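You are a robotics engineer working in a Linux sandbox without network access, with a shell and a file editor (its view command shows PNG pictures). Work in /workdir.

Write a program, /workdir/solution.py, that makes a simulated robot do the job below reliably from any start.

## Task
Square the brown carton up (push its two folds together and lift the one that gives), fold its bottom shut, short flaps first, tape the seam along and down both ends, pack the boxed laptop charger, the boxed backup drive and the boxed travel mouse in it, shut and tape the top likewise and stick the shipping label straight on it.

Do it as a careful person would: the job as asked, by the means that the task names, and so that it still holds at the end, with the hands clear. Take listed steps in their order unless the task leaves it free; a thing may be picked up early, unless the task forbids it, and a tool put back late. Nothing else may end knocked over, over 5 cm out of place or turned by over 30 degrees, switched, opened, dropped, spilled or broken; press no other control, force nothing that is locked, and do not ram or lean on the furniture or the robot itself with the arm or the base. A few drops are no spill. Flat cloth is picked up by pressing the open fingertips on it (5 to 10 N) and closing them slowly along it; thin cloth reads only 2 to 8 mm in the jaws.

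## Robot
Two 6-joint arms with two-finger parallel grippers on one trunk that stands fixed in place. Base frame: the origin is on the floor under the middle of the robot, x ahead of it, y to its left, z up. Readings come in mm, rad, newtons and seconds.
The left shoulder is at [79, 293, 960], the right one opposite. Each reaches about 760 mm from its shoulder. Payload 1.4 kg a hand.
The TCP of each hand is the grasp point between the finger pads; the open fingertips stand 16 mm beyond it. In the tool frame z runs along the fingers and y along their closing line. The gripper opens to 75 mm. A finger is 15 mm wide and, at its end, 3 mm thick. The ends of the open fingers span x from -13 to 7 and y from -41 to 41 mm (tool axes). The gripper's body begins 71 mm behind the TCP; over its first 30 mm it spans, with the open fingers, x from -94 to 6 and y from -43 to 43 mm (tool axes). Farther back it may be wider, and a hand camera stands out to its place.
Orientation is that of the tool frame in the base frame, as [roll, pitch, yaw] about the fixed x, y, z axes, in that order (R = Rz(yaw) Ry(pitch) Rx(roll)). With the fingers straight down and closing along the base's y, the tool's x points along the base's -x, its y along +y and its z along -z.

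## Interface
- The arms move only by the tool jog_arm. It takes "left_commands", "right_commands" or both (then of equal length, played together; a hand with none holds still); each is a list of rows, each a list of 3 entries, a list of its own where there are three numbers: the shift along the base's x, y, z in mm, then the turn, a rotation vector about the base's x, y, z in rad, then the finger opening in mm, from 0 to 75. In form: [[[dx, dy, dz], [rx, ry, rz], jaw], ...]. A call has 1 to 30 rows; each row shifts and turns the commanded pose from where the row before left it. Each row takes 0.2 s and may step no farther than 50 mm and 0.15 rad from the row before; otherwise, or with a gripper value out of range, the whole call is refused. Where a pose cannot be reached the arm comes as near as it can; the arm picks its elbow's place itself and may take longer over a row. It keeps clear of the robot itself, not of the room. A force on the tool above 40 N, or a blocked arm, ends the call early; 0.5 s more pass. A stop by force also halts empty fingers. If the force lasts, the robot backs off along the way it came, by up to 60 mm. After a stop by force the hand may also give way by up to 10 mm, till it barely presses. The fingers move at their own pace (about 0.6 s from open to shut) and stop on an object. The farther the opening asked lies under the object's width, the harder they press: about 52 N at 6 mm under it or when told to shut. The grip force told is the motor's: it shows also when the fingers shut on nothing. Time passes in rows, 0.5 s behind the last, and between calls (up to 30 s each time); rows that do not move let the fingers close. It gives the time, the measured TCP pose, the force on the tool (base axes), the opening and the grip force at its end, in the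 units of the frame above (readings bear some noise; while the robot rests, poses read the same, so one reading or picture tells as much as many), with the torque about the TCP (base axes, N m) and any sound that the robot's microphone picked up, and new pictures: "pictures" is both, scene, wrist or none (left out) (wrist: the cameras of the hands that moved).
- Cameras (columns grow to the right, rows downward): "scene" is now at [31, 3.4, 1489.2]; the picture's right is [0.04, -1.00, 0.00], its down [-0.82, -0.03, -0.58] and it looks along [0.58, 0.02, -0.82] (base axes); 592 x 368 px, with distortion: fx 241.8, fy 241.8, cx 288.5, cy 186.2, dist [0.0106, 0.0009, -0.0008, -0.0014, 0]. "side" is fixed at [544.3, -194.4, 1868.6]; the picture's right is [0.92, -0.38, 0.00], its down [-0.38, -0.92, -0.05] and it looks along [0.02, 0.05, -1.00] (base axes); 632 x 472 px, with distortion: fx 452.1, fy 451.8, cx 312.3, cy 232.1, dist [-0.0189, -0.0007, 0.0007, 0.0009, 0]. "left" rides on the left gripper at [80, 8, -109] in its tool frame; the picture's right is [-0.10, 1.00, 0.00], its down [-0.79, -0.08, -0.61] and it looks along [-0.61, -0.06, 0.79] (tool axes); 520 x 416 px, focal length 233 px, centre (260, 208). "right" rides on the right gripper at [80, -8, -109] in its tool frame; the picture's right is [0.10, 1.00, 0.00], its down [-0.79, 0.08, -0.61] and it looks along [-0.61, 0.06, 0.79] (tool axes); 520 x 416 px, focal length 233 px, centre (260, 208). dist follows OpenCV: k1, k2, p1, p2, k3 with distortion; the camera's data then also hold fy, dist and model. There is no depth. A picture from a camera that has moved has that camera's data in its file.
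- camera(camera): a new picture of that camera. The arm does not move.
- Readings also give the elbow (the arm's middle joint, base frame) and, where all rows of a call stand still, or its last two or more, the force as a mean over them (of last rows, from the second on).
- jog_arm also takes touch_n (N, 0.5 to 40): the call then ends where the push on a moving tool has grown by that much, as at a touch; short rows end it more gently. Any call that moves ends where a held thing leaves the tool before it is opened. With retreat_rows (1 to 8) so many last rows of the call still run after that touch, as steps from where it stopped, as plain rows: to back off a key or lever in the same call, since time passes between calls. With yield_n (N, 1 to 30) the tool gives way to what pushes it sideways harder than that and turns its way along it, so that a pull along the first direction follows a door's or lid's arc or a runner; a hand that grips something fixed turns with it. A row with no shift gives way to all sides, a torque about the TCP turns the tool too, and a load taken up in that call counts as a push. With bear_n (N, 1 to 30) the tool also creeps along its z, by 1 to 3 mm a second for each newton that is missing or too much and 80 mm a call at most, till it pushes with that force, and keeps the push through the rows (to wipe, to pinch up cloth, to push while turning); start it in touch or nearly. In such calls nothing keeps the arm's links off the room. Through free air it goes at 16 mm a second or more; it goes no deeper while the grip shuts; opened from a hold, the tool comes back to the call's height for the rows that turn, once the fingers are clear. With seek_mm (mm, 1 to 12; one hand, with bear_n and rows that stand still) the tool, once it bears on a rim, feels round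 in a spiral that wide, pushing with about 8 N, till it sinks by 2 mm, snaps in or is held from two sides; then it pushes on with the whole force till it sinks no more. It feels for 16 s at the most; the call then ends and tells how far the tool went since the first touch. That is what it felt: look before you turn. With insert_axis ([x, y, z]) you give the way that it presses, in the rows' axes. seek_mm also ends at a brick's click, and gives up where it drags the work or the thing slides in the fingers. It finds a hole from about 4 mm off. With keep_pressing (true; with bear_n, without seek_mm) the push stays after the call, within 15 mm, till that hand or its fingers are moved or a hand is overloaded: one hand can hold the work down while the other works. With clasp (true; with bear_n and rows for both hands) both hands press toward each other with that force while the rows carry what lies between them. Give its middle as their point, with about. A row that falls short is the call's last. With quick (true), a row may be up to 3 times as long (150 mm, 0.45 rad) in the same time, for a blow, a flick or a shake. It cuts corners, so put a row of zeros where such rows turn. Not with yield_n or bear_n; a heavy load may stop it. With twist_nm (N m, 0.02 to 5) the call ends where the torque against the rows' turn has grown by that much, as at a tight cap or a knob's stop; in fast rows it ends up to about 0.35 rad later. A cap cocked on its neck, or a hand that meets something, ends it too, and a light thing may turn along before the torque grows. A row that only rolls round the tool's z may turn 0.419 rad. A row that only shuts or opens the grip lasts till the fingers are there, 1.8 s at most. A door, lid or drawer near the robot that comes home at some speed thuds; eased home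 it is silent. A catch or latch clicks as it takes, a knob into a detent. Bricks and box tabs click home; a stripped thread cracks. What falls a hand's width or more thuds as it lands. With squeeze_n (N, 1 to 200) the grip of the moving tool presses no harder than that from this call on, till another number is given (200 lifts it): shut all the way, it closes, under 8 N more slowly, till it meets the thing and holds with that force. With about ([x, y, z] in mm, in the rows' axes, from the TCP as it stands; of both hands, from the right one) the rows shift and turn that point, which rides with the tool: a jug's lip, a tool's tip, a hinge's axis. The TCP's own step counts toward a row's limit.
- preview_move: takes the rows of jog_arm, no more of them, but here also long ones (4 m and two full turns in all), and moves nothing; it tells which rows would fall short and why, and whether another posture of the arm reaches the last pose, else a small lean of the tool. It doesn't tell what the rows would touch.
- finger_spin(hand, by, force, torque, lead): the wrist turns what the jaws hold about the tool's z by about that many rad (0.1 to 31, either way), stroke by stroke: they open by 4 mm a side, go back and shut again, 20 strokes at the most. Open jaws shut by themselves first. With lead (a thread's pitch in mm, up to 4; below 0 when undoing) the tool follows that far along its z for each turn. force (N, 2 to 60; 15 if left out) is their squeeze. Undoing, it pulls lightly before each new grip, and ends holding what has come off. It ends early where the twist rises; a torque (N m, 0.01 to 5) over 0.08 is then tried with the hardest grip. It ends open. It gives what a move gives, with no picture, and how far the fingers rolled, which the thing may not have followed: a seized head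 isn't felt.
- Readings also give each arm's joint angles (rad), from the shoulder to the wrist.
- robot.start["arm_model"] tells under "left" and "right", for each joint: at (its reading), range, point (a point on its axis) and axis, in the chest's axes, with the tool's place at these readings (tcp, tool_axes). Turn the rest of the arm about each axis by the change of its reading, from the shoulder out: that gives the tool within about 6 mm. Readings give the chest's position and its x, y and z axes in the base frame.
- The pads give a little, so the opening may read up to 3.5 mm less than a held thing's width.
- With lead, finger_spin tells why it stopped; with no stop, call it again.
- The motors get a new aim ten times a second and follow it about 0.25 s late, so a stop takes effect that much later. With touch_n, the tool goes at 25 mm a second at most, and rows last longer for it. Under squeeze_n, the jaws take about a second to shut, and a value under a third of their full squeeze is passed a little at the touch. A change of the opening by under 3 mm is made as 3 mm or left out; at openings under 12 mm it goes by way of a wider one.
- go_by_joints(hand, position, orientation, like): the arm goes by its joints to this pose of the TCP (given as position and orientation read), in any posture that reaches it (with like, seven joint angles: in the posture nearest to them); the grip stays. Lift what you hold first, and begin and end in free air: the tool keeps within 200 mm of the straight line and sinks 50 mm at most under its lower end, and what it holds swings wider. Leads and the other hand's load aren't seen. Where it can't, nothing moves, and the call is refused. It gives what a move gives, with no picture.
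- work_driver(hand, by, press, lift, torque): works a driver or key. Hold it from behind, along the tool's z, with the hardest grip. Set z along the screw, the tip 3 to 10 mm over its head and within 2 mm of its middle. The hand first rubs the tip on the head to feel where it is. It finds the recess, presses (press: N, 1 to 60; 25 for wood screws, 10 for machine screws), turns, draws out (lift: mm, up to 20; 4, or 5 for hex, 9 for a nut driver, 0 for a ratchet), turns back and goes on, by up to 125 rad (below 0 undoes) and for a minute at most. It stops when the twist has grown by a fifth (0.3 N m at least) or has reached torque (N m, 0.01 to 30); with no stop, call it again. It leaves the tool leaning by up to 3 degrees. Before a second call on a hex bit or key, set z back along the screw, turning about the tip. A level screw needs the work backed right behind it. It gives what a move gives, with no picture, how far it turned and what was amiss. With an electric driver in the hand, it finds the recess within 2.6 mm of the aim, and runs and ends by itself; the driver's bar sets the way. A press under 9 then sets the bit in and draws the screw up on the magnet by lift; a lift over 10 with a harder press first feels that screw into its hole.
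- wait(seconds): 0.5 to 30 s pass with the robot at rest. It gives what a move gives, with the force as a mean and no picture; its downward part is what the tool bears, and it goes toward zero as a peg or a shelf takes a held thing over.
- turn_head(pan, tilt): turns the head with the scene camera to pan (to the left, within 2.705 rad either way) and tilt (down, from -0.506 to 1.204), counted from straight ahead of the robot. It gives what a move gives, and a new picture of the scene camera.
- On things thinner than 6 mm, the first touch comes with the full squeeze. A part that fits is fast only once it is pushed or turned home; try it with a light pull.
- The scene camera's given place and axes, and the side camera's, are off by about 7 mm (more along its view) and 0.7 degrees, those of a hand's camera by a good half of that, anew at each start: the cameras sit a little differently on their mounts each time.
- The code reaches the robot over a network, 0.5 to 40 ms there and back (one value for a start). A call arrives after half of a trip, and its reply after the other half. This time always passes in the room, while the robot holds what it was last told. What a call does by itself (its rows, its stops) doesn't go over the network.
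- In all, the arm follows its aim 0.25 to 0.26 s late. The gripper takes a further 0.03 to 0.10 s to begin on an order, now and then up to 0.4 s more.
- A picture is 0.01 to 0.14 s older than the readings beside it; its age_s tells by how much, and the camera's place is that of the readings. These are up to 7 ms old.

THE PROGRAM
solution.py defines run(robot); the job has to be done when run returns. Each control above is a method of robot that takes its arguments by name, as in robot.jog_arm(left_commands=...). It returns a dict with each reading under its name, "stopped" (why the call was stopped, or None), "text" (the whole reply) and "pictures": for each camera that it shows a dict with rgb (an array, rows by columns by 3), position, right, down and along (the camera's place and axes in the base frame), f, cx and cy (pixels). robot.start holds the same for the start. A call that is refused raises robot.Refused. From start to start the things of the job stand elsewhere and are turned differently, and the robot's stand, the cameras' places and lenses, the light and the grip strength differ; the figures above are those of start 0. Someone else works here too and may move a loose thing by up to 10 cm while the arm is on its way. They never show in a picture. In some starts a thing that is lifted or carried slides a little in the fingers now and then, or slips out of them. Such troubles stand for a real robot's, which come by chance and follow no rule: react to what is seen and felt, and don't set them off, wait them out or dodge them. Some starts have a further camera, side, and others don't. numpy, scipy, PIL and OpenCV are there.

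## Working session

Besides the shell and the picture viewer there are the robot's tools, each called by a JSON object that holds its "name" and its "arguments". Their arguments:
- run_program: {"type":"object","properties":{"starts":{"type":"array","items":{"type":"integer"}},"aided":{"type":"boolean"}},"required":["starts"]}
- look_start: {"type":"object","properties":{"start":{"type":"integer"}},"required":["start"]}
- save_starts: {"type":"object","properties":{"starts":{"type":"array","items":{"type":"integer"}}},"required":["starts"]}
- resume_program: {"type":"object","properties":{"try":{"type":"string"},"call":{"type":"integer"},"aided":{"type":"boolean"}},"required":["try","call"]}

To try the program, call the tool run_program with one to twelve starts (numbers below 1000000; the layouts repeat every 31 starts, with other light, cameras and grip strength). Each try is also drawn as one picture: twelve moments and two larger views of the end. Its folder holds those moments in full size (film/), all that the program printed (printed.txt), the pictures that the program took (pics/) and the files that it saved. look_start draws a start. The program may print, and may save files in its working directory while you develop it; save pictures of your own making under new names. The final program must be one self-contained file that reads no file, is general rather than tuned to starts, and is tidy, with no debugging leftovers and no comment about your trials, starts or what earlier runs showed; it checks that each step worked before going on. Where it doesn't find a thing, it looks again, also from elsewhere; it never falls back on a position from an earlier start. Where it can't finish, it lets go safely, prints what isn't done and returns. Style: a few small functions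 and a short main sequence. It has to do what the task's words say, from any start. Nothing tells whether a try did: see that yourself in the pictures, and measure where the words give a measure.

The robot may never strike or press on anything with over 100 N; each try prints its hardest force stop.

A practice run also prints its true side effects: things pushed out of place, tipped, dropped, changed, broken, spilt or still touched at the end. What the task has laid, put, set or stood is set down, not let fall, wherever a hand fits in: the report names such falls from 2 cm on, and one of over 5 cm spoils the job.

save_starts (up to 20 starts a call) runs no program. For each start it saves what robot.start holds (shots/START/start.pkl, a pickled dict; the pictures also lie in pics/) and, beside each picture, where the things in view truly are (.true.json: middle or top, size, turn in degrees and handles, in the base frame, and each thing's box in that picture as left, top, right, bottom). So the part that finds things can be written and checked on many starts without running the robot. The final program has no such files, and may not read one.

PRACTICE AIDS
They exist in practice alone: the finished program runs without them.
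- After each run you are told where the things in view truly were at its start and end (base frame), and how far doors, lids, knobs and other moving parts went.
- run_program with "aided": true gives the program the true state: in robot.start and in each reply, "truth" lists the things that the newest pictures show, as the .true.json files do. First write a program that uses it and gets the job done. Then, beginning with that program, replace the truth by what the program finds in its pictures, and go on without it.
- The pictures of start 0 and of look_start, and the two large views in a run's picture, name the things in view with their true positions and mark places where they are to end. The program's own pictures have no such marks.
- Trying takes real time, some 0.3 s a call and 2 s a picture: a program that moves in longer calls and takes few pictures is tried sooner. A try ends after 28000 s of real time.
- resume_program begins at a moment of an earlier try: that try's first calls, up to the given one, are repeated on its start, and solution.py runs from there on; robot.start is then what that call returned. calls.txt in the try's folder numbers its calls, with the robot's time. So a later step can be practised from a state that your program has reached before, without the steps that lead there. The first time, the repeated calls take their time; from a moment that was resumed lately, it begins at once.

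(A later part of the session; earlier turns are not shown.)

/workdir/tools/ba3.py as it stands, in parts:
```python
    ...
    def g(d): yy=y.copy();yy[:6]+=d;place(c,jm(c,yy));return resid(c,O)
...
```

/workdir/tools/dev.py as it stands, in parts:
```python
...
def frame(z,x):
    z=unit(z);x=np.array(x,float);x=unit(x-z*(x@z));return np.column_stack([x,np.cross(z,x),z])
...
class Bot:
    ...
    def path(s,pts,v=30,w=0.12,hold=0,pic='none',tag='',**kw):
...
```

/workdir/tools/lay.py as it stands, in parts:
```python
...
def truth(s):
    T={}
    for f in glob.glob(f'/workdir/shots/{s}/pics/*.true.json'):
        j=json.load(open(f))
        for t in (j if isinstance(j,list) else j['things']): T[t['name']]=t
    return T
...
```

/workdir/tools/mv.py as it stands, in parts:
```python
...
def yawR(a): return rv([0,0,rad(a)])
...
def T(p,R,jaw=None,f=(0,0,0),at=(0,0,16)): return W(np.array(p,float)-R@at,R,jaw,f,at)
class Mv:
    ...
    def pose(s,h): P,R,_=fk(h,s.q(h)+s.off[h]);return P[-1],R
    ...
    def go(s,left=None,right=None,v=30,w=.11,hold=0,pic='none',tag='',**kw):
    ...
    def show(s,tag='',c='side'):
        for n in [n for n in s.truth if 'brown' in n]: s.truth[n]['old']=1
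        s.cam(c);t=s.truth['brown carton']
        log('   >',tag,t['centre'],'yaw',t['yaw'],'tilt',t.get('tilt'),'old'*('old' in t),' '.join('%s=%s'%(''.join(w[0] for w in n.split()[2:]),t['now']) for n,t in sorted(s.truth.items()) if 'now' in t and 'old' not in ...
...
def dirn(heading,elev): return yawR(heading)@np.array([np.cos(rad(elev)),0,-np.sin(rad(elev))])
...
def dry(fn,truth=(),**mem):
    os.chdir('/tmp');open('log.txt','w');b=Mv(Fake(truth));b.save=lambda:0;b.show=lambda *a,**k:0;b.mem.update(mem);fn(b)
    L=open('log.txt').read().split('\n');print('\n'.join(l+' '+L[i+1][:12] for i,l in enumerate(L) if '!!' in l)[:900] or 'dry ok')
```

```bash
cd /workdir; tools/lg 400 130 | grep -B1 -E "TRIAL|>" | grep -v '^--' | cut -c1-90
```

```text
 > [450, -115, 742] yaw -90 tilt 0 lw=2 
 21.6 r [447 -359 739] e [-3 14 -1] [3 1 0] F [2 -1 -1] g0 
TRIAL 80 80 0 0
 24.4 r [451 -345 752] e [1 5 -1] [1 0 1] F [1 -4 -1] g0 
 > 5 [456, -94, 745] yaw -91 tilt 2 lw=2 
 25.4 r [450 -343 752] e [0 3 -1] [1 0 1] F [1 -10 -1] g0 
 > 9 [456, -94, 745] yaw -91 tilt 2 lw=2 
 26.6 r [452 -341 753] e [2 2 0] [1 -1 1] F [0 -16 0] g0 
 > 14 [457, -94, 745] yaw -90 tilt 2 lw=2 
 27.7 r [455 -339 753] e [5 3 0] [1 -1 1] F [2 -22 -1] g0 
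 > 20 [458, -94, 746] yaw -90 tilt 2 lw=2 
 31 r [455 -357 767] e [5 0 -3] [0 -1 0] F [-1 0 -1] g0 
 > end [457, -94, 742] yaw -90 tilt 0 lw=2 
 35.6 r [457 -338 740] e [0 14 0] [3 0 0] F [1 -1 0] g0 
TRIAL 90 90 0 0
 38.5 r [458 -329 751] e [1 3 -2] [1 0 1] F [0 -5 -1] g0 
 > 5 [458, -77, 745] yaw -91 tilt 2 lw=2 
 39.4 r [459 -328 753] e [2 2 0] [1 0 1] F [1 -9 0] g0 
 > 9 [459, -77, 746] yaw -91 tilt 2 lw=2 
 40.7 r [458 -325 752] e [1 3 -1] [1 0 1] F [0 -16 0] g0 
 > 14 [459, -77, 746] yaw -91 tilt 2 lw=2 
 41.9 r [460 -323 754] e [3 3 1] [1 -1 1] F [-1 -22 1] g0 
 > 20 [460, -77, 746] yaw -90 tilt 2 lw=2 
 45.1 r [461 -342 768] e [4 -1 -2] [0 -1 0] F [-1 0 0] g0 
 > end [459, -77, 742] yaw -91 tilt 0 lw=2 
 49.9 r [453 -321 740] e [-2 14 0] [3 0 0] F [0 -1 0] g0 
TRIAL 70 90 0 0
 52.8 r [455 -307 750] e [0 5 -3] [1 0 1] F [1 -6 -2] g0 
 > 5 [463, -56, 745] yaw -91 tilt 1 lw=2 
 53.8 r [457 -306 752] e [2 2 -1] [0 0 1] F [0 -12 -1] g0 
 > 9 [463, -55, 746] yaw -91 tilt 2 lw=2 
 54.9 r [458 -304 753] e [3 3 0] [1 0 1] F [0 -15 1] g0 
 > 14 [464, -55, 746] yaw -91 tilt 2 lw=2 
 56.1 r [457 -302 752] e [2 2 -1] [1 0 1] F [2 -24 -1] g0 
 > 20 [463, -55, 745] yaw -91 tilt 2 lw=2 
 59.8 r [459 -318 767] e [4 1 -3] [0 -1 0] F [0 0 0] g0 
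 > end [462, -56, 742] yaw -91 tilt 0 lw=2 
 64.6 r [453 -302 743] e [-4 12 3] [3 1 0] F [0 0 0] g0 
TRIAL 90 70 0 0
 67 r [457 -300 752] e [0 2 -1] [1 0 1] F [1 -7 -1] g0 
 > 5 [465, -50, 745] yaw -92 tilt 2 lw=2 
 68 r [458 -298 752] e [0 2 -1] [1 0 1] F [2 -10 0] g0 
 > 9 [466, -50, 745] yaw -92 tilt 2 lw=2 
 69.2 r [460 -297 753] e [2 2 0] [1 -1 1] F [1 -16 0] g0 
 > 14 [466, -50, 745] yaw -91 tilt 2 lw=2 
 70.4 r [463 -295 755] e [5 3 2] [1 -1 1] F [-1 -18 0] g0 
 > 20 [468, -49, 742] yaw -91 tilt 0 lw=7.2 
 73.6 r [462 -313 767] e [5 -1 -3] [0 -1 0] F [0 0 -1] g0 
 > end [466, -50, 742] yaw -91 tilt 0 lw=2 
 78.4 r [460 -295 741] e [-2 13 1] [3 0 0] F [1 1 -1] g0 
TRIAL 100 90 0 0
 81.1 r [462 -291 750] e [0 2 -3] [1 0 1] F [1 -5 -2] g0 
 > 5 [468, -39, 744] yaw -91 tilt 1 lw=2 
 82.1 r [462 -290 750] e [1 2 -3] [1 0 1] F [0 -10 -2] g0 
 > 9 [469, -39, 744] yaw -91 tilt 1 lw=2 
 83.2 r [463 -288 750] e [1 2 -3] [1 0 1] F [0 -15 0] g0 
 > 14 [469, -39, 744] yaw -91 tilt 1 lw=2 
 84.4 r [463 -286 751] e [2 3 -2] [1 0 1] F [0 -23 0] g0 
 > 20 [469, -39, 744] yaw -91 tilt 1 lw=2 
 87.7 r [466 -303 768] e [4 0 -2] [0 -1 0] F [-1 0 0] g0 
 > end [468, -39, 742] yaw -91 tilt 0 lw=2 
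 92.6 r [459 -290 740] e [-4 7 0] [2 1 0] F [1 -3 -1] g0 
TRIAL 70 70 0 0
 95.1 r [454 -287 750] e [-9 3 -3] [1 2 1] F [-2 -6 -1] g0 
 > 5 [467, -36, 745] yaw -93 tilt 2 lw=2 
 96.1 r [451 -283 751] e [-13 4 -2] [1 2 1] F [-2 -10 -1] g0 
 > 9 [466, -35, 745] yaw -93 tilt 2 lw=2 
 97.3 r [452 -282 751] e [-11 2 -2] [1 2 1] F [0 -16 -1] g0 
 > 14 [466, -36, 745] yaw -93 tilt 2 lw=2 
 98.4 r [455 -281 752] e [-9 2 -1] [1 2 1] F [-4 -22 0] g0 
 > 20 [467, -36, 745] yaw -93 tilt 2 lw=2.1 
 101.7 r [468 -299 767] e [4 -2 -3] [-1 -1 0] F [0 0 -1] g0 
 > end [467, -37, 742] yaw -92 tilt 0 lw=2 
```

```bash
cd /workdir
cat > solution.py <<'E'
import sys; sys.path.insert(0,'/workdir/tools')
from steps import *
def trial(b,eL,eR,g,gL=0):
    t=b.truth['brown carton'];u=yawR(t['yaw'])[:,0];C=np.array(t['centre'])*[1,1,0]+740*Z;a=np.cross(Z,u)
    A=C-110*u;B=C+(260+.8*g)*u
    RL=frame(dirn(t['yaw'],eL),-a);RR=frame(dirn(t['yaw']+180,eR),-a)
    L=lambda f,d=0:T(A+d,RL,gL,f,[-3,-(gL/2+3)*np.sign(RL[2,1]),16]);R=lambda f,d=0:T(B+d,RR,g,f,[-3,-(g/2+3)*np.sign(RR[2,1]),16])
    b.go(L(0*Z,30*Z-15*u),R(0*Z,30*Z+15*u))
    b.go(L(-3*Z,-5*u),R(-2*Z,10*u),v=12,hold=1)
    b.go(L(-6*Z),R(-3*u-2*Z),v=5,hold=1)
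    up=0;log('TRIAL',eL,eR,g,gL)
    for F in(5,5,8,12,16,22):
        for h,P in(('left',A),('right',B)):
            p,Rm=b.pose(h);P+=((p+Rm@b.aim[h].at-P)@u)*u*.8*(not isinstance(b.robot,Fake))
        b.go(L(-5*Z+F*u*.8),R(-F*u-(up==0)*Z,up*Z),v=5,hold=1)
        if up: 
            b.show(F)
            if b.truth['brown carton left wall']['now']>3.5: break
        up=13
    b.go(L(3*u),R(-3*u),v=5);b.go(L(0*u,-15*u),R(0*u,15*u),v=8);b.go(L(0*u,-15*u+30*Z),R(0*u,15*u+30*Z));b.show('end')
CS=[(55,55,9),(55,55,5),(55,55,13),(65,55,9),(47,55,9),(55,55,0),(55,65,15)]
def run(robot):
    b=Mv(robot);b.show()
    for c in CS: trial(b,*c)
if __name__=='__main__':
    tr=[dict(name='brown carton',centre=[450,-115,742],yaw=-90),dict(name='brown carton left wall',centre=[449,-162,894],now=2)]
    dry(lambda b:[trial(b,*c) for c in CS],tr)
E
python3 solution.py
```

```text
dry ok
```

{"name": "resume_program", "arguments": {"try": "017_start1", "call": 9, "aided": true}}

```text
start 1: the program ran to its end; ended at 136 s after 127 calls; force stops 0; side effects: none; picture: runs/029_start1/film.png
truly, at the start (base frame, mm): brown carton middle [450.0, -115.0, 742.0], turned -90.0 degrees; boxed laptop charger middle [350.0, 186.0, 757.0], turned 62.0 degrees; brown carton inside top [410.0, -115.0, 818.0], turned -90.0 degrees; boxed backup drive middle [489.0, 132.0, 752.0], turned -122.0 degrees; boxed travel mouse middle [402.0, 323.0, 758.0], turned 32.0 degrees; shipping label middle [614.0, 120.0, 815.0], turned -90.0 degrees; brown carton left bottom flap middle [370.0, -85.0, 748.0], turned to 0.0 degrees (shut 90.0, open 0.0); brown carton front bottom flap middle [366.0, -115.0, 742.0], turned to 0.0 degrees (shut 90.0, open 0.0); brown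 carton left wall middle [450.0, -85.0, 748.0], turned to 2.0 degrees (shut 90.0, open 0.0); brown carton back bottom flap middle [366.0, -265.0, 751.0], turned to 0.0 degrees (shut 90.0, open 0.0); brown carton back wall middle [450.0, -265.0, 751.0], turned to 178.0 degrees (shut 90.0, open 0.0); brown carton left top flap middle [530.0, -85.0, 748.0], turned to 0.0 degrees (shut 90.0, open 0.0); brown carton front top flap middle [534.0, -115.0, 742.0], turned to 0.0 degrees (shut 90.0, open 0.0); brown carton back top flap middle [534.0, -265.0, 751.0], turned to 0.0 degrees (shut 90.0, open 0.0); label feeder middle [640.0, 120.0, 777.0], turned -90.0 degrees
truly, at the end (base frame, mm): brown carton middle [455.0, -173.0, 742.0], turned -91.0 degrees; boxed laptop charger middle [350.0, 186.0, 757.0], turned 62.0 degrees; brown carton inside top [415.0, -173.0, 818.0], turned -91.0 degrees; boxed backup drive middle [489.0, 132.0, 752.0], turned -122.0 degrees; boxed travel mouse middle [402.0, 323.0, 758.0], turned 32.0 degrees; shipping label middle [614.0, 120.0, 815.0], turned -90.0 degrees; brown carton back wall middle [453.0, -323.0, 751.0], turned to 178.0 degrees (shut 90.0, open 0.0); brown carton left wall middle [455.0, -143.0, 748.0], turned to 2.0 degrees (shut 90.0, open 0.0); brown carton back bottom flap middle [370.0, -322.0, 751.0], turned to 0.1 degrees (shut 90.0, open 0.0); brown carton back top flap middle [537.0, -324.0, 751.0], turned to 0.1 degrees (shut 90.0, open 0.0); brown carton left bottom flap middle [375.0, -142.0, 748.0], turned to 0.1 degrees (shut 90.0, open 0.0); brown carton left top flap middle [535.0, -144.0, 748.0], turned to 0.1 degrees (shut 90.0, open 0.0); brown carton front bottom flap middle [371.0, -173.0, 742.0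], turned to 0.0 degrees (shut 90.0, open 0.0); brown carton front top flap middle [539.0, -174.0, 742.0], turned to 0.0 degrees (shut 90.0, open 0.0); red tape gun middle [366.0, -556.0, 769.0], turned 30.0 degrees; label feeder middle [640.0, 120.0, 777.0], turned -90.0 degrees
truly, parts that move: brown carton left bottom flap turns from 90 (shut) to 0 (open) degrees: 0 at the start, 0 to 0.1 on the way, 0.1 at the end; brown carton front bottom flap turns from 90 (shut) to 0 (open) degrees: 0 at the start, 0 to 0 on the way, 0 at the end; brown carton left wall turns from 90 (shut) to 0 (open) degrees: 2 at the start, 2 to 2 on the way, 2 at the end; brown carton back bottom flap turns from 90 (shut) to 0 (open) degrees: 0 at the start, 0 to 0.1 on the way, 0.1 at the end; brown carton back wall turns from 90 (shut) to 0 (open) degrees: 178 at the start, 178 to 178 on the way, 178 at the end; brown carton left top flap turns from 90 (shut) to 0 (open) degrees: 0 at the start, 0 to 0.1 on the way, 0.1 at the end; brown carton front top flap turns from 90 (shut) to 0 (open) degrees: 0 at the start, 0 to 0 on the way, 0 at the end; brown carton back top flap turns from 90 (shut) to 0 (open) degrees: 0 at the start, 0 to 0.1 on the way, 0.1 at the end
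```

```bash
cd /workdir; tools/lg 400 130 | grep -B1 -E "TRIAL|>" | grep -v '^--' | cut -c1-90
```

```text
 > [450, -115, 742] yaw -90 tilt 0 lw=2 
 20.5 r [444 -373 744] e [-6 9 4] [2 2 -1] F [1 0 2] g8 
TRIAL 55 55 9 0
 23.3 r [448 -354 756] e [-2 13 3] [3 1 -1] F [-1 -1 0] g8 
 > 5 [452, -102, 742] yaw -90 tilt 0 lw=2 
 24.6 r [445 -335 763] e [-5 22 10] [6 2 -2] F [2 -1 -1] g8 
 > 8 [452, -102, 742] yaw -90 tilt 0 lw=2 
 26.2 r [443 -307 769] e [-7 32 16] [9 3 -3] F [0 0 0] g8 
 > 12 [452, -112, 743] yaw -90 tilt 1 lw=2 
 28.3 r [444 -273 776] e [-6 40 23] [11 4 -3] F [2 -1 0] g8 
 > 16 [453, -126, 742] yaw -90 tilt 0 lw=2 
 30.4 r [444 -228 785] e [-6 53 32] [16 5 -4] F [1 -1 -1] g8 
 > 22 [453, -126, 742] yaw -90 tilt 0 lw=2 
 33.7 r [454 -294 767] e [4 2 -3] [0 0 0] F [-1 1 -1] g8 
 > end [452, -124, 742] yaw -90 tilt 0 lw=2 
 37.5 r [446 -377 746] e [-6 11 6] [3 2 -1] F [0 0 4] g6 
TRIAL 55 55 5 0
 40.2 r [450 -357 756] e [-2 12 3] [3 1 -1] F [-2 0 0] g6 
 > 5 [452, -113, 742] yaw -89 tilt 0 lw=2 
 41.4 r [447 -341 761] e [-5 19 8] [5 2 -1] F [2 -2 -1] g6 
 > 8 [452, -113, 742] yaw -89 tilt 0 lw=2 
 42.9 r [447 -314 769] e [-5 31 16] [9 3 -3] F [1 -1 0] g6 
 > 12 [454, -125, 744] yaw -90 tilt 1 lw=2 
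 44.7 r [446 -279 777] e [-6 41 24] [11 4 -3] F [-1 0 -1] g6 
 > 16 [454, -140, 742] yaw -90 tilt 0 lw=2 
 46.9 r [445 -234 786] e [-7 53 33] [16 5 -4] F [-1 1 -1] g6 
 > 22 [454, -140, 742] yaw -90 tilt 0 lw=2 
 50.1 r [454 -301 768] e [2 2 -2] [0 -1 0] F [1 0 -1] g6 
 > end [452, -145, 742] yaw -90 tilt 0 lw=2 
 54.3 r [445 -398 753] e [-7 17 13] [5 3 -2] F [4 -1 10] g12 
TRIAL 55 55 13 0
 57.1 r [448 -374 757] e [-4 14 4] [4 2 -1] F [2 -1 0] g13 
 > 5 [452, -145, 742] yaw -89 tilt 0 lw=2 
 58.5 r [446 -355 762] e [-6 22 9] [6 2 -2] F [0 1 0] g13 
 > 8 [452, -145, 742] yaw -89 tilt 0 lw=2 
 60.1 r [446 -326 769] e [-6 33 16] [9 3 -3] F [-1 0 0] g13 
 > 12 [452, -146, 742] yaw -89 tilt 0 lw=2 
 62 r [445 -291 775] e [-7 42 22] [12 4 -4] F [1 -1 0] g13 
 > 16 [452, -148, 742] yaw -89 tilt 0 lw=2 
 64.2 r [446 -245 787] e [-6 54 34] [16 4 -4] F [0 0 0] g13 
 > 22 [452, -148, 742] yaw -89 tilt 0 lw=2 
 67.6 r [453 -312 767] e [1 3 -3] [0 0 0] F [1 0 -1] g13 
 > end [452, -145, 742] yaw -89 tilt 0 lw=2 
 71.5 r [448 -397 753] e [-9 15 13] [4 3 -2] F [1 0 7] g10 
TRIAL 65 55 9 0
 74.3 r [452 -374 758] e [-5 13 5] [3 1 -1] F [3 -1 0] g10 
 > 5 [451, -144, 742] yaw -89 tilt 0 lw=2 
 75.7 r [450 -356 763] e [-6 20 10] [6 2 -2] F [2 -1 -1] g10 
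 > 8 [451, -144, 742] yaw -89 tilt 0 lw=2 
 77.3 r [450 -328 769] e [-6 32 16] [9 3 -3] F [0 0 0] g10 
 > 12 [453, -159, 744] yaw -90 tilt 1 lw=2 
 79.2 r [448 -294 776] e [-7 40 23] [11 4 -4] F [2 -2 -1] g10 
 > 16 [453, -169, 742] yaw -90 tilt 0 lw=2 
 81.4 r [446 -249 787] e [-9 54 34] [16 5 -5] F [1 -1 0] g10 
 > 22 [453, -169, 742] yaw -90 tilt 0 lw=2 
 85 r [458 -317 766] e [3 0 -4] [0 0 -1] F [0 1 0] g10 
 > end [453, -167, 742] yaw -90 tilt 0 lw=2 
 89.2 r [447 -417 755] e [-6 17 15] [5 3 -2] F [4 -2 9] g9 
TRIAL 47 55 9 0
 92.1 r [449 -393 759] e [-4 14 6] [4 1 -1] F [2 -2 -1] g10 
 > 5 [453, -167, 742] yaw -90 tilt 0 lw=2 
 93.4 r [448 -374 762] e [-5 22 9] [6 2 -2] F [2 -2 -1] g10 
 > 8 [453, -167, 742] yaw -90 tilt 0 lw=2 
 95 r [446 -346 770] e [-7 32 17] [9 3 -3] F [0 -1 0] g10 
 > 12 [453, -167, 742] yaw -90 tilt 0 lw=2 
 97 r [446 -312 776] e [-7 41 23] [11 4 -4] F [2 -2 -1] g10 
 > 16 [453, -168, 742] yaw -90 tilt 0 lw=2 
 99.1 r [446 -266 787] e [-7 54 34] [16 5 -5] F [2 0 -1] g10 
 > 22 [453, -168, 742] yaw -90 tilt 0 lw=2 
 102.4 r [455 -333 766] e [2 2 -4] [0 0 0] F [1 0 -1] g10 
 > end [452, -166, 742] yaw -89 tilt 0 lw=2 
 106.3 r [454 -423 740] e [-3 3 0] [1 1 0] F [1 -2 1] g0 
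TRIAL 55 55 0 0
 108.8 r [452 -405 757] e [-4 12 4] [3 1 -1] F [-1 0 0] g0 
 > 5 [453, -157, 742] yaw -90 tilt 0 lw=2 
 110 r [449 -386 764] e [-7 22 11] [6 2 -2] F [0 0 0] g0 
 > 8 [453, -157, 742] yaw -90 tilt 0 lw=2 
 111.5 r [449 -357 770] e [-7 33 17] [9 4 -3] F [1 -1 0] g0 
 > 12 [455, -163, 743] yaw -91 tilt 1 lw=2 
 113.5 r [448 -322 777] e [-7 42 24] [12 4 -4] F [3 -2 -1] g0 
 > 16 [454, -171, 742] yaw -90 tilt 0 lw=2 
 115.7 r [447 -275 788] e [-8 55 35] [16 6 -5] F [2 -1 -1] g0 
 > 22 [454, -171, 742] yaw -90 tilt 0 lw=2 
 118.9 r [458 -345 767] e [3 0 -3] [0 -1 0] F [0 0 0] g0 
 > end [453, -165, 742] yaw -90 tilt 0 lw=2 
 122.8 r [449 -432 738] e [-4 5 -2] [1 1 0] F [2 -2 -1] g15 
TRIAL 55 65 15 0
 125.4 r [450 -411 755] e [-3 12 2] [3 1 -1] F [3 -2 0] g15 
 > 5 [455, -155, 742] yaw -91 tilt 0 lw=2 
 126.6 r [448 -390 760] e [-5 24 7] [6 2 -2] F [2 -2 -1] g15 
 > 8 [454, -157, 742] yaw -90 tilt 0 lw=2 
 128.2 r [444 -358 766] e [-9 37 13] [10 3 -3] F [2 -1 -2] g15 
 > 12 [455, -170, 744] yaw -91 tilt 1 lw=2 
 130.2 r [443 -317 771] e [-10 48 18] [13 4 -4] F [2 -2 -1] g15 
 > 16 [455, -175, 742] yaw -91 tilt 0 lw=2 
 132.6 r [443 -265 782] e [-10 62 29] [17 5 -5] F [2 -2 0] g15 
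 > 22 [455, -175, 742] yaw -91 tilt 0 lw=2 
 136 r [456 -341 768] e [3 1 -2] [0 -1 0] F [0 0 -1] g15 
 > end [455, -173, 742] yaw -91 tilt 0 lw=2 
```

```bash
cd /workdir
cat > solution.py <<'E'
import sys; sys.path.insert(0,'/workdir/tools')
from steps import *
def run(robot):
    b=Mv(robot);b.show()
    u=-Y;a=X;RL=frame(dirn(-90,70),-a);RR=frame(dirn(90,70),-a)
    A=np.array([450,-10,741.]);B=np.array([450,-370,741.])
    L=lambda d,f=0*Z:T(A+d,RL,0,f,[-3,0,16]);R=lambda d,f=0*Z:T(B+d,RR,0,f,[-3,0,16])
    b.go(L(-20*u+40*Z),R(20*u+40*Z));b.go(L(-20*u),R(20*u),hold=1)
    b.go(right=R(-20*u),v=5,hold=1,pic='wrist');b.show()
    b.go(right=R(10*u),v=10);b.go(left=L(5*u),v=5,hold=1,pic='wrist');b.show()
    for F in(3,8,14,20):
        b.go(L(5*u,F*u-2*Z),R(0*u,-F*u-2*Z),v=5,hold=2,pic='wrist');b.show(F)
E

```

```text
(no output)
```

{"name": "resume_program", "arguments": {"try": "017_start1", "call": 9, "aided": true}}

```text
start 1: the program ran to its end; ended at 30 s after 16 calls; force stops 0; side effects: carton is still touched; carton right is still touched; picture: runs/030_start1/film.png
truly, at the start (base frame, mm): brown carton middle [450.0, -115.0, 742.0], turned -90.0 degrees; boxed laptop charger middle [350.0, 186.0, 757.0], turned 62.0 degrees; brown carton inside top [410.0, -115.0, 818.0], turned -90.0 degrees; boxed backup drive middle [489.0, 132.0, 752.0], turned -122.0 degrees; boxed travel mouse middle [402.0, 323.0, 758.0], turned 32.0 degrees; shipping label middle [614.0, 120.0, 815.0], turned -90.0 degrees; brown carton left bottom flap middle [370.0, -85.0, 748.0], turned to 0.0 degrees (shut 90.0, open 0.0); brown carton front bottom flap middle [366.0, -115.0, 742.0], turned to 0.0 degrees (shut 90.0, open 0.0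); brown carton left wall middle [450.0, -85.0, 748.0], turned to 2.0 degrees (shut 90.0, open 0.0); brown carton back bottom flap middle [366.0, -265.0, 751.0], turned to 0.0 degrees (shut 90.0, open 0.0); brown carton back wall middle [450.0, -265.0, 751.0], turned to 178.0 degrees (shut 90.0, open 0.0); brown carton left top flap middle [530.0, -85.0, 748.0], turned to 0.0 degrees (shut 90.0, open 0.0); brown carton front top flap middle [534.0, -115.0, 742.0], turned to 0.0 degrees (shut 90.0, open 0.0); brown carton back top flap middle [534.0, -265.0, 751.0], turned to 0.0 degrees (shut 90.0, open 0.0); label feeder middle [640.0, 120.0, 777.0], turned -90.0 degrees
truly, at the end (base frame, mm): brown carton middle [455.0, -118.0, 743.0], turned -90.0 degrees; boxed laptop charger middle [350.0, 186.0, 757.0], turned 62.0 degrees; brown carton inside top [415.0, -118.0, 820.0], turned -90.0 degrees; boxed backup drive middle [489.0, 132.0, 752.0], turned -122.0 degrees; boxed travel mouse middle [402.0, 323.0, 758.0], turned 32.0 degrees; shipping label middle [614.0, 120.0, 815.0], turned -90.0 degrees; brown carton left wall middle [455.0, -88.0, 750.0], turned to 2.0 degrees (shut 90.0, open 0.0); brown carton right wall middle [454.0, -298.0, 745.0], turned to 2.0 degrees (shut 90.0, open 0.0); brown carton right bottom flap middle [375.0, -298.0, 745.0], turned to -0.0 degrees (shut 90.0, open 0.0); brown carton left bottom flap middle [375.0, -88.0, 750.0], turned to 0.0 degrees (shut 90.0, open 0.0); brown carton back wall middle [455.0, -268.0, 752.0], turned to 178.0 degrees (shut 90.0, open 0.0); brown carton left top flap middle [535.0, -88.0, 750.0], turned to 0.0 degrees (shut 90.0, open 0.0); brown carton back bottom flap middle [371.0, -268.0,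 752.0], turned to 0.0 degrees (shut 90.0, open 0.0); brown carton front bottom flap middle [371.0, -118.0, 743.0], turned to 0.0 degrees (shut 90.0, open 0.0); brown carton front top flap middle [539.0, -118.0, 743.0], turned to 0.0 degrees (shut 90.0, open 0.0); brown carton back top flap middle [538.0, -268.0, 752.0], turned to 0.0 degrees (shut 90.0, open 0.0)
truly, parts that move: brown carton left bottom flap turns from 90 (shut) to 0 (open) degrees: 0 at the start, 0 to 0 on the way, 0 at the end; brown carton front bottom flap turns from 90 (shut) to 0 (open) degrees: 0 at the start, 0 to 0 on the way, 0 at the end; brown carton left wall turns from 90 (shut) to 0 (open) degrees: 2 at the start, 2 to 2 on the way, 2 at the end; brown carton back bottom flap turns from 90 (shut) to 0 (open) degrees: 0 at the start, 0 to 0 on the way, 0 at the end; brown carton back wall turns from 90 (shut) to 0 (open) degrees: 178 at the start, 178 to 178 on the way, 178 at the end; brown carton left top flap turns from 90 (shut) to 0 (open) degrees: 0 at the start, 0 to 0 on the way, 0 at the end; brown carton front top flap turns from 90 (shut) to 0 (open) degrees: 0 at the start, 0 to 0 on the way, 0 at the end; brown carton back top flap turns from 90 (shut) to 0 (open) degrees: 0 at the start, 0 to 0 on the way, 0 at the end
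```

```bash
cd /workdir; tools/lg 40 130; ls runs/030_start1/pics/*.png | tr '\n' ' ' | sed 's/runs.030_start1.pics.//g'
```

```text
 > [450, -115, 742] yaw -90 tilt 0 lw=2 
 17.9 l [449 15 780] e [-1 5 -1] [1 0 -1] F [-1 2 0] g0 
 17.9 r [450 -395 781] e [0 -5 0] [-1 0 2] F [-2 0 1] g0 
 19 l [451 13 743] e [1 3 2] [1 0 -1] F [0 0 1] g0 
 19 r [449 -392 743] e [-1 -2 2] [-1 0 1] F [0 1 2] g0 
 21.3 r [447 -352 738] e [-3 -2 -3] [-1 1 1] F [2 -1 0] g0 
 > [452, -101, 742] yaw -90 tilt 0 lw=2 
 22.5 r [453 -381 741] e [3 -1 0] [-1 0 0] F [-2 0 0] g0 
 24.2 l [451 -14 741] e [1 1 0] [0 -1 -1] F [-2 2 1] g0 
 > [452, -115, 742] yaw -90 tilt 0 lw=2 
 25.6 l [453 -16 741] e [3 -1 0] [0 -1 -1] F [-2 3 1] g0 
 25.6 r [447 -368 739] e [-3 2 -2] [1 1 0] F [1 -4 0] g0 
 > 3 [452, -117, 742] yaw -90 tilt 0 lw=2 
 27 l [452 -18 742] e [2 -3 1] [-1 0 -1] F [-2 8 1] g0 
 27 r [447 -367 739] e [-3 3 -2] [1 0 0] F [1 -8 0] g0 
 > 8 [452, -117, 742] yaw -90 tilt 0 lw=2 
 28.4 l [452 -20 743] e [2 -5 2] [-1 0 -1] F [2 11 3] g0 
 28.4 r [448 -365 739] e [-2 5 -2] [1 0 0] F [1 -11 -1] g0 
 > 14 [452, -117, 742] yaw -90 tilt 0 lw=2 
 29.9 l [453 -22 744] e [3 -7 3] [-2 0 -1] F [-2 19 0] g0 
 29.9 r [450 -364 740] e [0 6 -1] [2 0 0] F [-1 -16 0] g0 
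 > 20 [455, -118, 743] yaw -90 tilt 0 lw=2 
013_right.png 014_side.png 017_right.png 019_side.png 021_left.png 022_side.png 023_left.png 023_right.png 024_side.png 025_left.png 025_right.png 027_side.png 028_left.png 028_right.png 029_side.png 030_left.png 030_right.png 031_side.png 
```

```bash
cd /workdir; python3 - <<'E'
import cv2,numpy as np
r='runs/030_start1/pics/'
ims=[cv2.resize(cv2.imread(r+f)[110:230,180:340],None,fx=4,fy=4,interpolation=cv2.INTER_CUBIC) for f in('017_right.png','021_left.png','030_right.png','030_left.png')]
cv2.imwrite('v/g.png',np.vstack([np.hstack(ims[:2]),np.hstack(ims[2:])]))
E
cat tools/cam.py tools/ba3.py | head -120
```

```text
import numpy as np, cv2, json
def project(c,P):
    P=np.asarray(P,float)-c['position'];z=P@np.array(c['along']);z=np.maximum(z,1e-3)
    x=P@np.array(c['right'])/z;y=P@np.array(c['down'])/z
    if 'dist' in c:
        k1,k2,p1,p2,k3=c['dist'];r=np.minimum(x*x+y*y,4);g=1+k1*r+k2*r*r+k3*r**3
        x,y=x*g+2*p1*x*y+p2*(r+2*x*x),y*g+p1*(r+2*y*y)+2*p2*x*y
    return np.stack([c['cx']+c['f']*x,c['cy']+c.get('fy',c['f'])*y],-1)
def topview(c,z=740,x0=100,x1=900,y0=-800,y1=500,s=2):
    X,Y=np.meshgrid(np.arange(x1,x0,-s),np.arange(y1,y0,-s),indexing='ij')
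    uv=project(c,np.stack([X,Y,X*0+z],-1)).astype(np.float32)
    return cv2.remap(c['rgb'],uv[...,0],uv[...,1],cv2.INTER_CUBIC)
def load(f):
    c=json.load(open(f.replace('.png','.json')));c={k:(np.array(v) if isinstance(v,list) else v) for k,v in c.items()}
    c['rgb']=cv2.imread(f)[...,::-1].copy();return c
src=open('/workdir/tools/ba2.py').read();exec(open('/workdir/tools/ba1.py').read().split('def collect')[0]);exec('def grav'+src.split('def grav')[1].split('def jointmodel')[0])
import os
OBJ=[('boxed laptop charger','blue'),('boxed backup drive','drive'),('boxed travel mouse','orange'),('brown carton',0),('shipping label',0),('mat',0)]
T['mat']=dict(centre=[mat0[0],mat0[1],740],yaw=0)
def opose(k,x):
    t=T[OBJ[k][0]];o=x[4*k:4*k+4];return np.array(t['centre'])+[o[0],o[1],0],rv([0,0,np.radians(t['yaw'])+o[2]])*[1+o[3],1+o[3],1]
def collect(c,x,reach):
    c['H']=[]
    for k,(n,col) in enumerate(OBJ):
        C,R=opose(k,x);t=T[n];Ri=np.linalg.inv(R)
        if col: H=[hits(c,A,B,N,col,'ground',reach) for A,B,N in silhouette(c['position'],C,R,t['size'])]
        elif n=='mat': H=[hits(c,A,B,N,'mat','table',reach) for A,B,N in poly(SQ*360@R.T+C)]
        elif k==4: H=[hits(c,A,B,N,'white','dark',reach) for A,B,N in poly(SQ*t['size']@R.T+C)]
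        else: H=[hits(c,C+R@a,C+R@b,R@N,'card','ground',reach) for a,b,N in[([47,121.5,10.5],[252,121.5,10.5],[0,-1,0]),([47,-121.5,10.5],[252,-121.5,10.5],[0,1,0]),([252,-121,10.5],[252,121,10.5],[-1,0,0]),([-102,-117,5.5],[-102,117,5.5],[1,0,0])] if (Ri@(c['position']-C)-a)@N>0]
        H=np.vstack(H+[np.zeros((0,7))]);H[:,:3]=(H[:,:3]-C)@Ri.T;c['H'].append(H)
    c['HH']=np.vstack(c['H'])
def resid(c,O): return ((project(c,np.vstack([H[:,:3]@R.T+C for H,(C,R) in zip(c['H'],O)]))-c['HH'][:,3:5])*c['HH'][:,5:]).sum(1)
for c in views[1:]: c['fk']=fk(c['h'],c['q']);c['f0']=c['f']
def jm(c,x):
    P,R0,A=c['fk'];q=c['q'];d=x[:6]+x[12:18]*c['g']+x[18:24]*np.tanh(c['g']/.1)+x[24:30]*np.sin(NH*q)+x[30:36]*np.cos(NH*q)+x[36:42]*c['dir'];pos=c['c0']['position']+R0@x[6:9];Rr=rv(R0@x[9:12])
    for j in range(5,-1,-1):
        B=np.column_stack([unit(np.cross(A[j],P[j+1]-P[j]+1e-3)),unit(np.cross(A[j],np.cross(A[j],P[j+1]-P[j]+1e-3))),A[j]]) if j else np.eye(3)
        r=rv(A[j]*d[j]+B[:,:2]@x[42+2*j:44+2*j]);pos=P[j]+r@(pos-P[j])+B@x[54+3*j:57+3*j];Rr=r@Rr
    c['f']=c['f0']*(1+x[72])
    return np.r_[pos-c['c0']['position'],rvec(Rr)]
NH=float(os.environ.get("NH",1))
u=[int(a)+1e-9 for a in sys.argv[2]]
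sa=np.r_[[.04]*6,[4]*3,[.007]*3,np.array([.005]*3+[.03]*3)*u[0],[.01*u[1]]*6,[.02*u[2]]*12,[.005*u[3]]*6,[.01*u[4]]*12,[3*u[5]]*18,.01*u[6]]
sig=np.r_[[1,1,.01,1e-9]*3,1,1,.01,.003,1,1,.01,1e-9,30,30,.1,.01,[7]*3,[.012]*3,sa,sa];x=sig*0
def f(x,hs=('scene','left','right')):
    O=[opose(k,x) for k in range(6)];out=[]
    for c in views:
        if c['h'] in hs: place(c,x[24:30] if c['h']=='scene' else jm(c,x[30:103] if c['h']=='left' else x[103:]));c['res']=resid(c,O) if 'H' in c else 0
        out.append(c['res'])
    return np.hstack(out)
for reach in(25,12,6,4,4):
    f(x)
    for c in views: collect(c,x,reach)
    for it in range(2):
        r=f(x);J=np.array([(f(x+1e-3*sig*e)-r)/1e-3 if sig@e>1e-7 else 0*r for e in np.eye(len(x))]).T;w=1/(1+(r/(reach/4))**2)/10
        x=x+sig*np.linalg.solve(J.T@(J*w[:,None])+np.eye(len(x)),-J.T@(w*r)-x/sig)
print(sys.argv[1:],NH,'med %.2f'%np.median(abs(f(x))),'p90 %.2f'%np.percentile(abs(f(x)),90),'mat',x[20:24]*[1,1,57,360])
if len(sys.argv)>3:
  for y in(x[30:103],x[103:]):
    print('off',np.degrees(y[:6]),'mount',y[6:9],np.degrees(y[9:12]))
    for i,(n,a,b) in enumerate([('flex',12,18),('sign',18,24),('sin',24,36),('dir',36,42),('tilt',42,54),('len',54,72),('f',72,73)]):
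        if u[i]>.1: print('   ',n,y[a:b]*(1 if n=='len' else 100 if n=='f' else 57.3))
O=[opose(k,x) for k in range(6)];out=[]
for c in views[1:]:
    y=(x[30:103] if c['h']=='left' else x[103:])
    def g(d): yy=y.copy();yy[:6]+=d;place(c,jm(c,yy));return resid(c,O)
    d=np.zeros(6)
    for it in range(4):
        r=g(d);J=np.array([(g(d+1e-5*e)-r)/1e-5 for e in np.eye(6)]).T;w=1/(1+(r/.7)**2)/1.
        d=d+np.linalg.solve(J.T@(J*w[:,None])+np.eye(6)/.002**2,-J.T@(w*r)-d/.002**2)
    dP=fk(c['h'],c['q']+y[:6]+d)[0][-1]-fk(c['h'],c['q']+y[:6])[0][-1]
    out.append(np.r_[np.median(abs(g(d))),np.degrees(d),dP])
    if len(sys.argv)>4: print(c['h'][0],out[-1],c['dir'].astype(int))
print('rms',np.sqrt(np.mean(np.square(out),0)))
```

View /workdir/v/g.png

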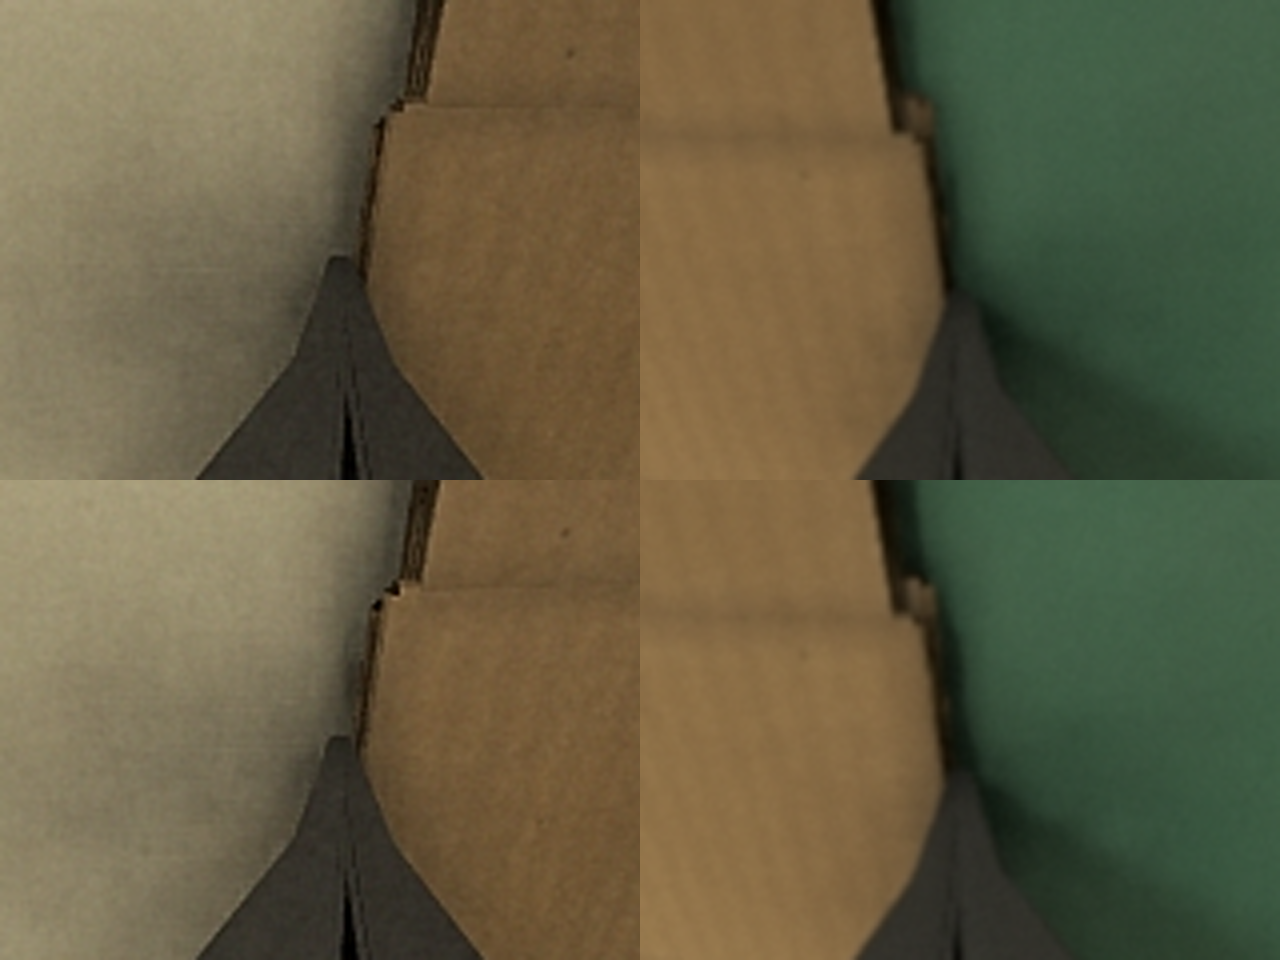

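```bash
cd /workdir; sed -n 1,40p tools/ba1.py; sed -n '/def grav/,/def jointmodel/p' tools/ba2.py; cat tools/edge.py; cat runs/030_start1/pics/017_right.json | tr -d ' \n' | cut -c1-600; echo; cd tools; python3 ba3.py 1 0000000 v
```

```text
from edge import *
from col import truth
run=sys.argv[1];data=pickle.load(open(run+'/data.pkl','rb'))
T={}
for h,r in data:
    for t in r['truth']: T[t['name']]=t
views=[]
for h,r in data:
    c=dict(r['pictures'][h]);tone(c);c['h']=h;c['c0']={k:c[k] for k in('position','right','down','along')}
    if h!='scene':
        c['p']=np.array(r[h+'_position']);c['R']=Rot.from_euler('xyz',r[h+'_orientation']).as_matrix()
        c['q']=np.delete(r[h+'_joint angles'],2);c['F']=r[h+'_mean force'];c['M']=r[h+'_ft_torque']
    views.append(c)
# mat guess
c=views[0];tv=topview(dict(c,rgb=c['cls']['mat'].astype(np.uint8)),x0=200,x1=800,y0=-400,y1=300,s=2)
tv=cv2.morphologyEx(tv,cv2.MORPH_OPEN,np.ones((9,9)));n,lab,stt,_=cv2.connectedComponentsWithStats(tv);i,j=np.nonzero(lab==1+stt[1:,4].argmax())
mat0=np.array([800-2*i.min()-180,300-2*j.max()+180,0.]);print('mat0',mat0)
def place(c,d):
    R=rv(d[3:]);c['position']=c['c0']['position']+d[:3]
    for k in('right','down','along'): c[k]=R@c['c0'][k]
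def collect(c,mat,reach):
    H=[];M=rv([0,0,mat[2]]);m0=np.r_[mat[:2],740]
    Hm=np.vstack([hits(c,A,B,N,'mat','table',reach) for A,B,N in poly(SQ*360@M.T+m0)]);Hm[:,:3]=(Hm[:,:3]-m0)@M
    for n,k in(('boxed laptop charger','blue'),('boxed backup drive','drive'),('boxed travel mouse','orange')):
        t=T[n];H+=[hits(c,A,B,N,k,'ground',reach) for A,B,N in silhouette(c['position'],np.array(t['centre']),rv([0,0,np.radians(t['yaw'])]),t['size'])]
    t=T['shipping label'];H+=[hits(c,A,B,N,'white','dark',reach) for A,B,N in poly(SQ*t['size']@rv([0,0,np.radians(t['yaw'])]).T+t['centre'])]
    t=T['brown carton'];Rc=rv([0,0,np.radians(t['yaw'])]);C=np.array(t['centre'])
    e=Rc.T@(c['position']-C)
    for a,b,N in[([47,121.5,10.5],[252,121.5,10.5],[0,-1,0]),([47,-121.5,10.5],[252,-121.5,10.5],[0,1,0]),([252,-121,10.5],[252,121,10.5],[-1,0,0]),([-102,-117,5.5],[-102,117,5.5],[1,0,0])]:
        if (e-a)@N>0: H.append(hits(c,C+Rc@a,C+Rc@b,Rc@N,'card','ground',reach))
    c['Hm']=Hm;c['H']=np.vstack(H)
def resid(c,mat):
    P=np.vstack([c['Hm'][:,:3]@rv([0,0,mat[2]]).T+np.r_[mat[:2],740],c['H'][:,:3]]);H=np.vstack([c['Hm'],c['H']])
    return ((project(c,P)-H[:,3:5])*H[:,5:]).sum(1)
def jointmodel(c,x):
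    "x: 6 offsets, 6 mount"
    P0,R0,A0=fk(c['h'],c['q']);P,R,_=fk(c['h'],c['q']+x[:6]);dR=R@R0.T
    pos=P[-1]+dR@(c['c0']['position']-P0[-1])+R@x[6:9]
    return np.r_[pos-c['c0']['position'],rvec(rv(R@x[9:12])@dR)]
x=np.r_[mat0,np.zeros(6+24)];sig=np.r_[50,50,.2,[7]*3,[.012]*3,([.04]*6+[4]*3+[.007]*3)*2]
def grav(h,q):
    P,R,A=fk(h,q);M=[(1,(P[1]+P[2])/2,1.5),(2,(P[2]+P[3])/2,1.0),(3,(P[3]+P[4])/2,.45),(4,P[5],.4),(5,P[-1]+R@[-35,0,-90],.7)]
    return np.array([sum(A[j]@np.cross(c-P[j],[0,0,-9.81e-3*m]) for k,c,m in M if k>=j) for j in range(6)])
prev={}
for c in views[1:]:
    c['g']=grav(c['h'],c['q']);c['dir']=np.sign(c['q']-prev.get(c['h'],c['q']));prev[c['h']]=c['q']
def jointmodel(c,x,y,d=0):
import sys; sys.path.insert(0,'/workdir/tools')
from dev import *
from cam import *
import pickle,itertools
from scipy.optimize import least_squares
from scipy.ndimage import map_coordinates
np.set_printoptions(precision=2)
def tone(c):
    tv=topview(c,x0=380,x1=700,y0=-600,y1=400,s=5).reshape(-1,3).astype(float);tv=tv[tv.min(1)>40]
    br=tv.min(1);W=np.median(tv[(br>np.percentile(br,80))&(br<np.percentile(br,95))],0)
    im=cv2.GaussianBlur(c['rgb'].astype(np.float32),(0,0),0.8);L=np.log((im+4)/(W+4))
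    c['im']=im;c['a']=L[...,0]-L[...,1];c['b']=L[...,2]-L[...,1];c['l']=L.mean(2)
    a,b,l=c['a'],c['b'],c['l']
    c['cls']=dict(mat=(a<-.22)&(a>-.65)&(abs(b)<.16)&(l>-1.3),table=(abs(a)<.09)&(abs(b)<.12)&(l>-.55),card=(a>.1)&(a<.3)&(b<-.12)&(b>-.38)&(l>-1.1),
      blue=(b>.25),orange=(a>.3)&(b<-.3),drive=(a<-.5)&(b<-.1),dark=(l<-.9)&(abs(a)<.25)&(abs(b)<.3),white=(l>-.3)&(abs(a)<.1)&(b>-.05),floor=(a>.15)&(b>-.1))
    c['cls']['ground']=c['cls']['mat']|c['cls']['table']
def hits(c,A,B,N,ci,co,reach,step=8):
    "edge A-B (arrays), N points to inside"
    n=max(2,int(np.linalg.norm(B-A)/step));P=A+np.linspace(.05,.95,n)[:,None]*(B-A)
    P=P[(P-c['position'])@c['along']>40]
    if not len(P): return np.zeros((0,7))
    uv=project(c,P);d=project(c,P+unit(B-A))-uv;d/=np.linalg.norm(d,axis=1)[:,None];nn=d[:,::-1]*[1,-1]
    nn*=-np.sign(((project(c,P+N)-uv)*nn).sum(1))[:,None]
    t=np.arange(-reach-3,reach+3.1,.5);S=(uv[:,None]+t[None,:,None]*nn[:,None]).astype(np.float32)
    def g(im): return cv2.remap(im.astype(np.float32),S[...,0],S[...,1],cv2.INTER_LINEAR)
    I,O,C=g(c['cls'][ci]),g(c['cls'][co]),g(c['im'])
    G=np.linalg.norm(C[:,7:-5]-C[:,5:-7],axis=2);sc=I[:,:-12]*O[:,12:]*G
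    k=sc.argmax(1).clip(1,sc.shape[1]-2);i=np.arange(len(P));g0,g1,g2=G[i,k-1],G[i,k],G[i,k+1]
    ok=(sc[i,k]>5)&(g1>=g0)&(g1>=g2)
    tt=t[k+6]+.25*(g0-g2)/np.minimum(g0-2*g1+g2,-1e-3)
    return np.c_[P,uv+tt[:,None]*nn,nn][ok]
def poly(Q):
    Q=np.array(Q,float);m=Q.mean(0);return [(Q[i],Q[(i+1)%len(Q)],unit(m-(Q[i]+Q[(i+1)%len(Q)])/2)) for i in range(len(Q))]
SQ=np.array([[1,1,0],[1,-1,0],[-1,-1,0],[-1,1,0]])*.5
def silhouette(eye,C,R,size):
    out=[];h=np.array(size)/2;e=R.T@(eye-C)
    for k in range(3):
        i,j=(k+1)%3,(k+2)%3
        for si in(-1,1):
            for sj in(-1,1):
                if (si*e[i]>h[i])!=(sj*e[j]>h[j]):
                    m=np.zeros(3);m[i]=si*h[i];m[j]=sj*h[j];d=np.eye(3)[k]*h[k]
                    out.append((C+R@(m-d),C+R@(m+d),-R@unit(m)))
    return out
{"position":[362.8,-400.6,863.1],"right":[-0.0965,0.9417,0.3224],"down":[0.8162,-0.1105,0.5671],"along":[0.5696,0.318,-0.7579],"f":233.3,"cx":260.0,"cy":208.0,"age_s":0.086}
Traceback (most recent call last):
  File "/workdir/tools/ba3.py", line 1, in <module>
    src=open('/workdir/tools/ba2.py').read();exec(open('/workdir/tools/ba1.py').read().split('def collect')[0]);exec('def grav'+src.split('def grav')[1].split('def jointmodel')[0])
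                                             ~~~~^^^^^^^^^^^^^^^^^^^^^^^^^^^^^^^^^^^^^^^^^^^^^^^^^^^^^^^^^^^^^^
  File "<string>", line 3, in <module>
FileNotFoundError: [Errno 2] No such file or directory: '1/data.pkl'
```

```bash
cd /workdir/tools; python3 ba3.py ../runs/009_start1 0000000 v;  python3 ba3.py ../runs/009_start1 1100000 v; grep -n "off" ../runs/017_start1/solution.py ../runs/014_start1/solution.py | head -5; cat ../runs/009_start1/solution.py | head -30
```

```text
mat0 [498. -80.   0.]
['../runs/009_start1', '0000000', 'v'] 1.0 med 0.63 p90 1.98 mat [ 4.17  2.13 -0.08 -3.24]
off [ 1.14 -0.81  1.07 -2.58  1.63  3.36] mount [ 6.32  1.49 -7.4 ] [ 0.09  0.05 -0.13]
off [-0.28  0.64 -0.06 -2.22 -1.39 -0.13] mount [-0.76 -1.08 -6.8 ] [-0.11 -0.34  0.03]
rms [0.35 0.13 0.12 0.06 0.07 0.1  0.11 0.62 0.93 0.69]
mat0 [498. -80.   0.]
['../runs/009_start1', '1100000', 'v'] 1.0 med 0.43 p90 1.43 mat [ 2.45  1.53 -0.12 -2.83]
off [ 1.18 -2.96  2.46 -3.09  1.53  3.25] mount [ 4.06  0.43 -5.63] [-0.09  0.33 -0.1 ]
    flex [ 0.    0.12 -0.01  0.13  0.84  0.07]
    sign [ 0.   -0.18  0.15 -0.17  0.3   0.07]
off [-0.22 -2.41  2.54 -2.94 -1.39  0.1 ] mount [-4.04 -0.52 -4.3 ] [0.11 0.06 0.03]
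    flex [ 0.    0.15 -0.08  0.13  1.05  0.03]
    sign [ 0.   -0.15  0.16 -0.2  -0.04  0.04]
rms [0.27 0.1  0.06 0.05 0.06 0.07 0.09 0.41 0.79 0.39]
../runs/017_start1/solution.py:41:    b=Mv(robot);b.off={'left':rad([1.15,-.8,1.06,-2.58,1.63,3.36]),'right':rad([-.27,.64,-.06,-2.22,-1.39,-.12])}
import sys; sys.path.insert(0,'/workdir/tools')
from dev import *
import pickle
def run(robot):
    b=Bot(robot);rng=np.random.default_rng(1);out=[]
    park={'left':([250,450,980],ori(20,0)),'right':([250,-500,980],ori(-20,0))}
    b.path([park],hold=1)
    r=robot.camera(camera='scene');out.append(('scene',r))
    for h in('left','right'):
        sg=1 if h=='left' else -1;n=0
        while n<14:
            T=np.array([rng.uniform(420,560),rng.uniform(-150,150),750])
            hd=np.degrees(np.arctan2(T[1]-300*sg,T[0]-60))
            p,R=lookpose(h,T,rng.uniform(260,380),hd+rng.uniform(-40,40),rng.uniform(30,75),rng.uniform(-80,80))
            m=margin(h,p,R)
            if m[0]<0.2 or m[1]<25 or p[2]<900 or p[0]<250 or p[0]>560: continue
            p0,R0=b.cmd[h];w=rvec(R@R0.T)
            if min(min(margin(h,p0+(p-p0)*t,rv(w*t)@R0)) for t in np.linspace(0,1,12))<0.05: continue
            r=b.go(h,p,R,hold=2,pic='wrist');out.append((h,r));n+=1
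        b.go(h,*park[h])
    pickle.dump(out,open('data.pkl','wb'))
```

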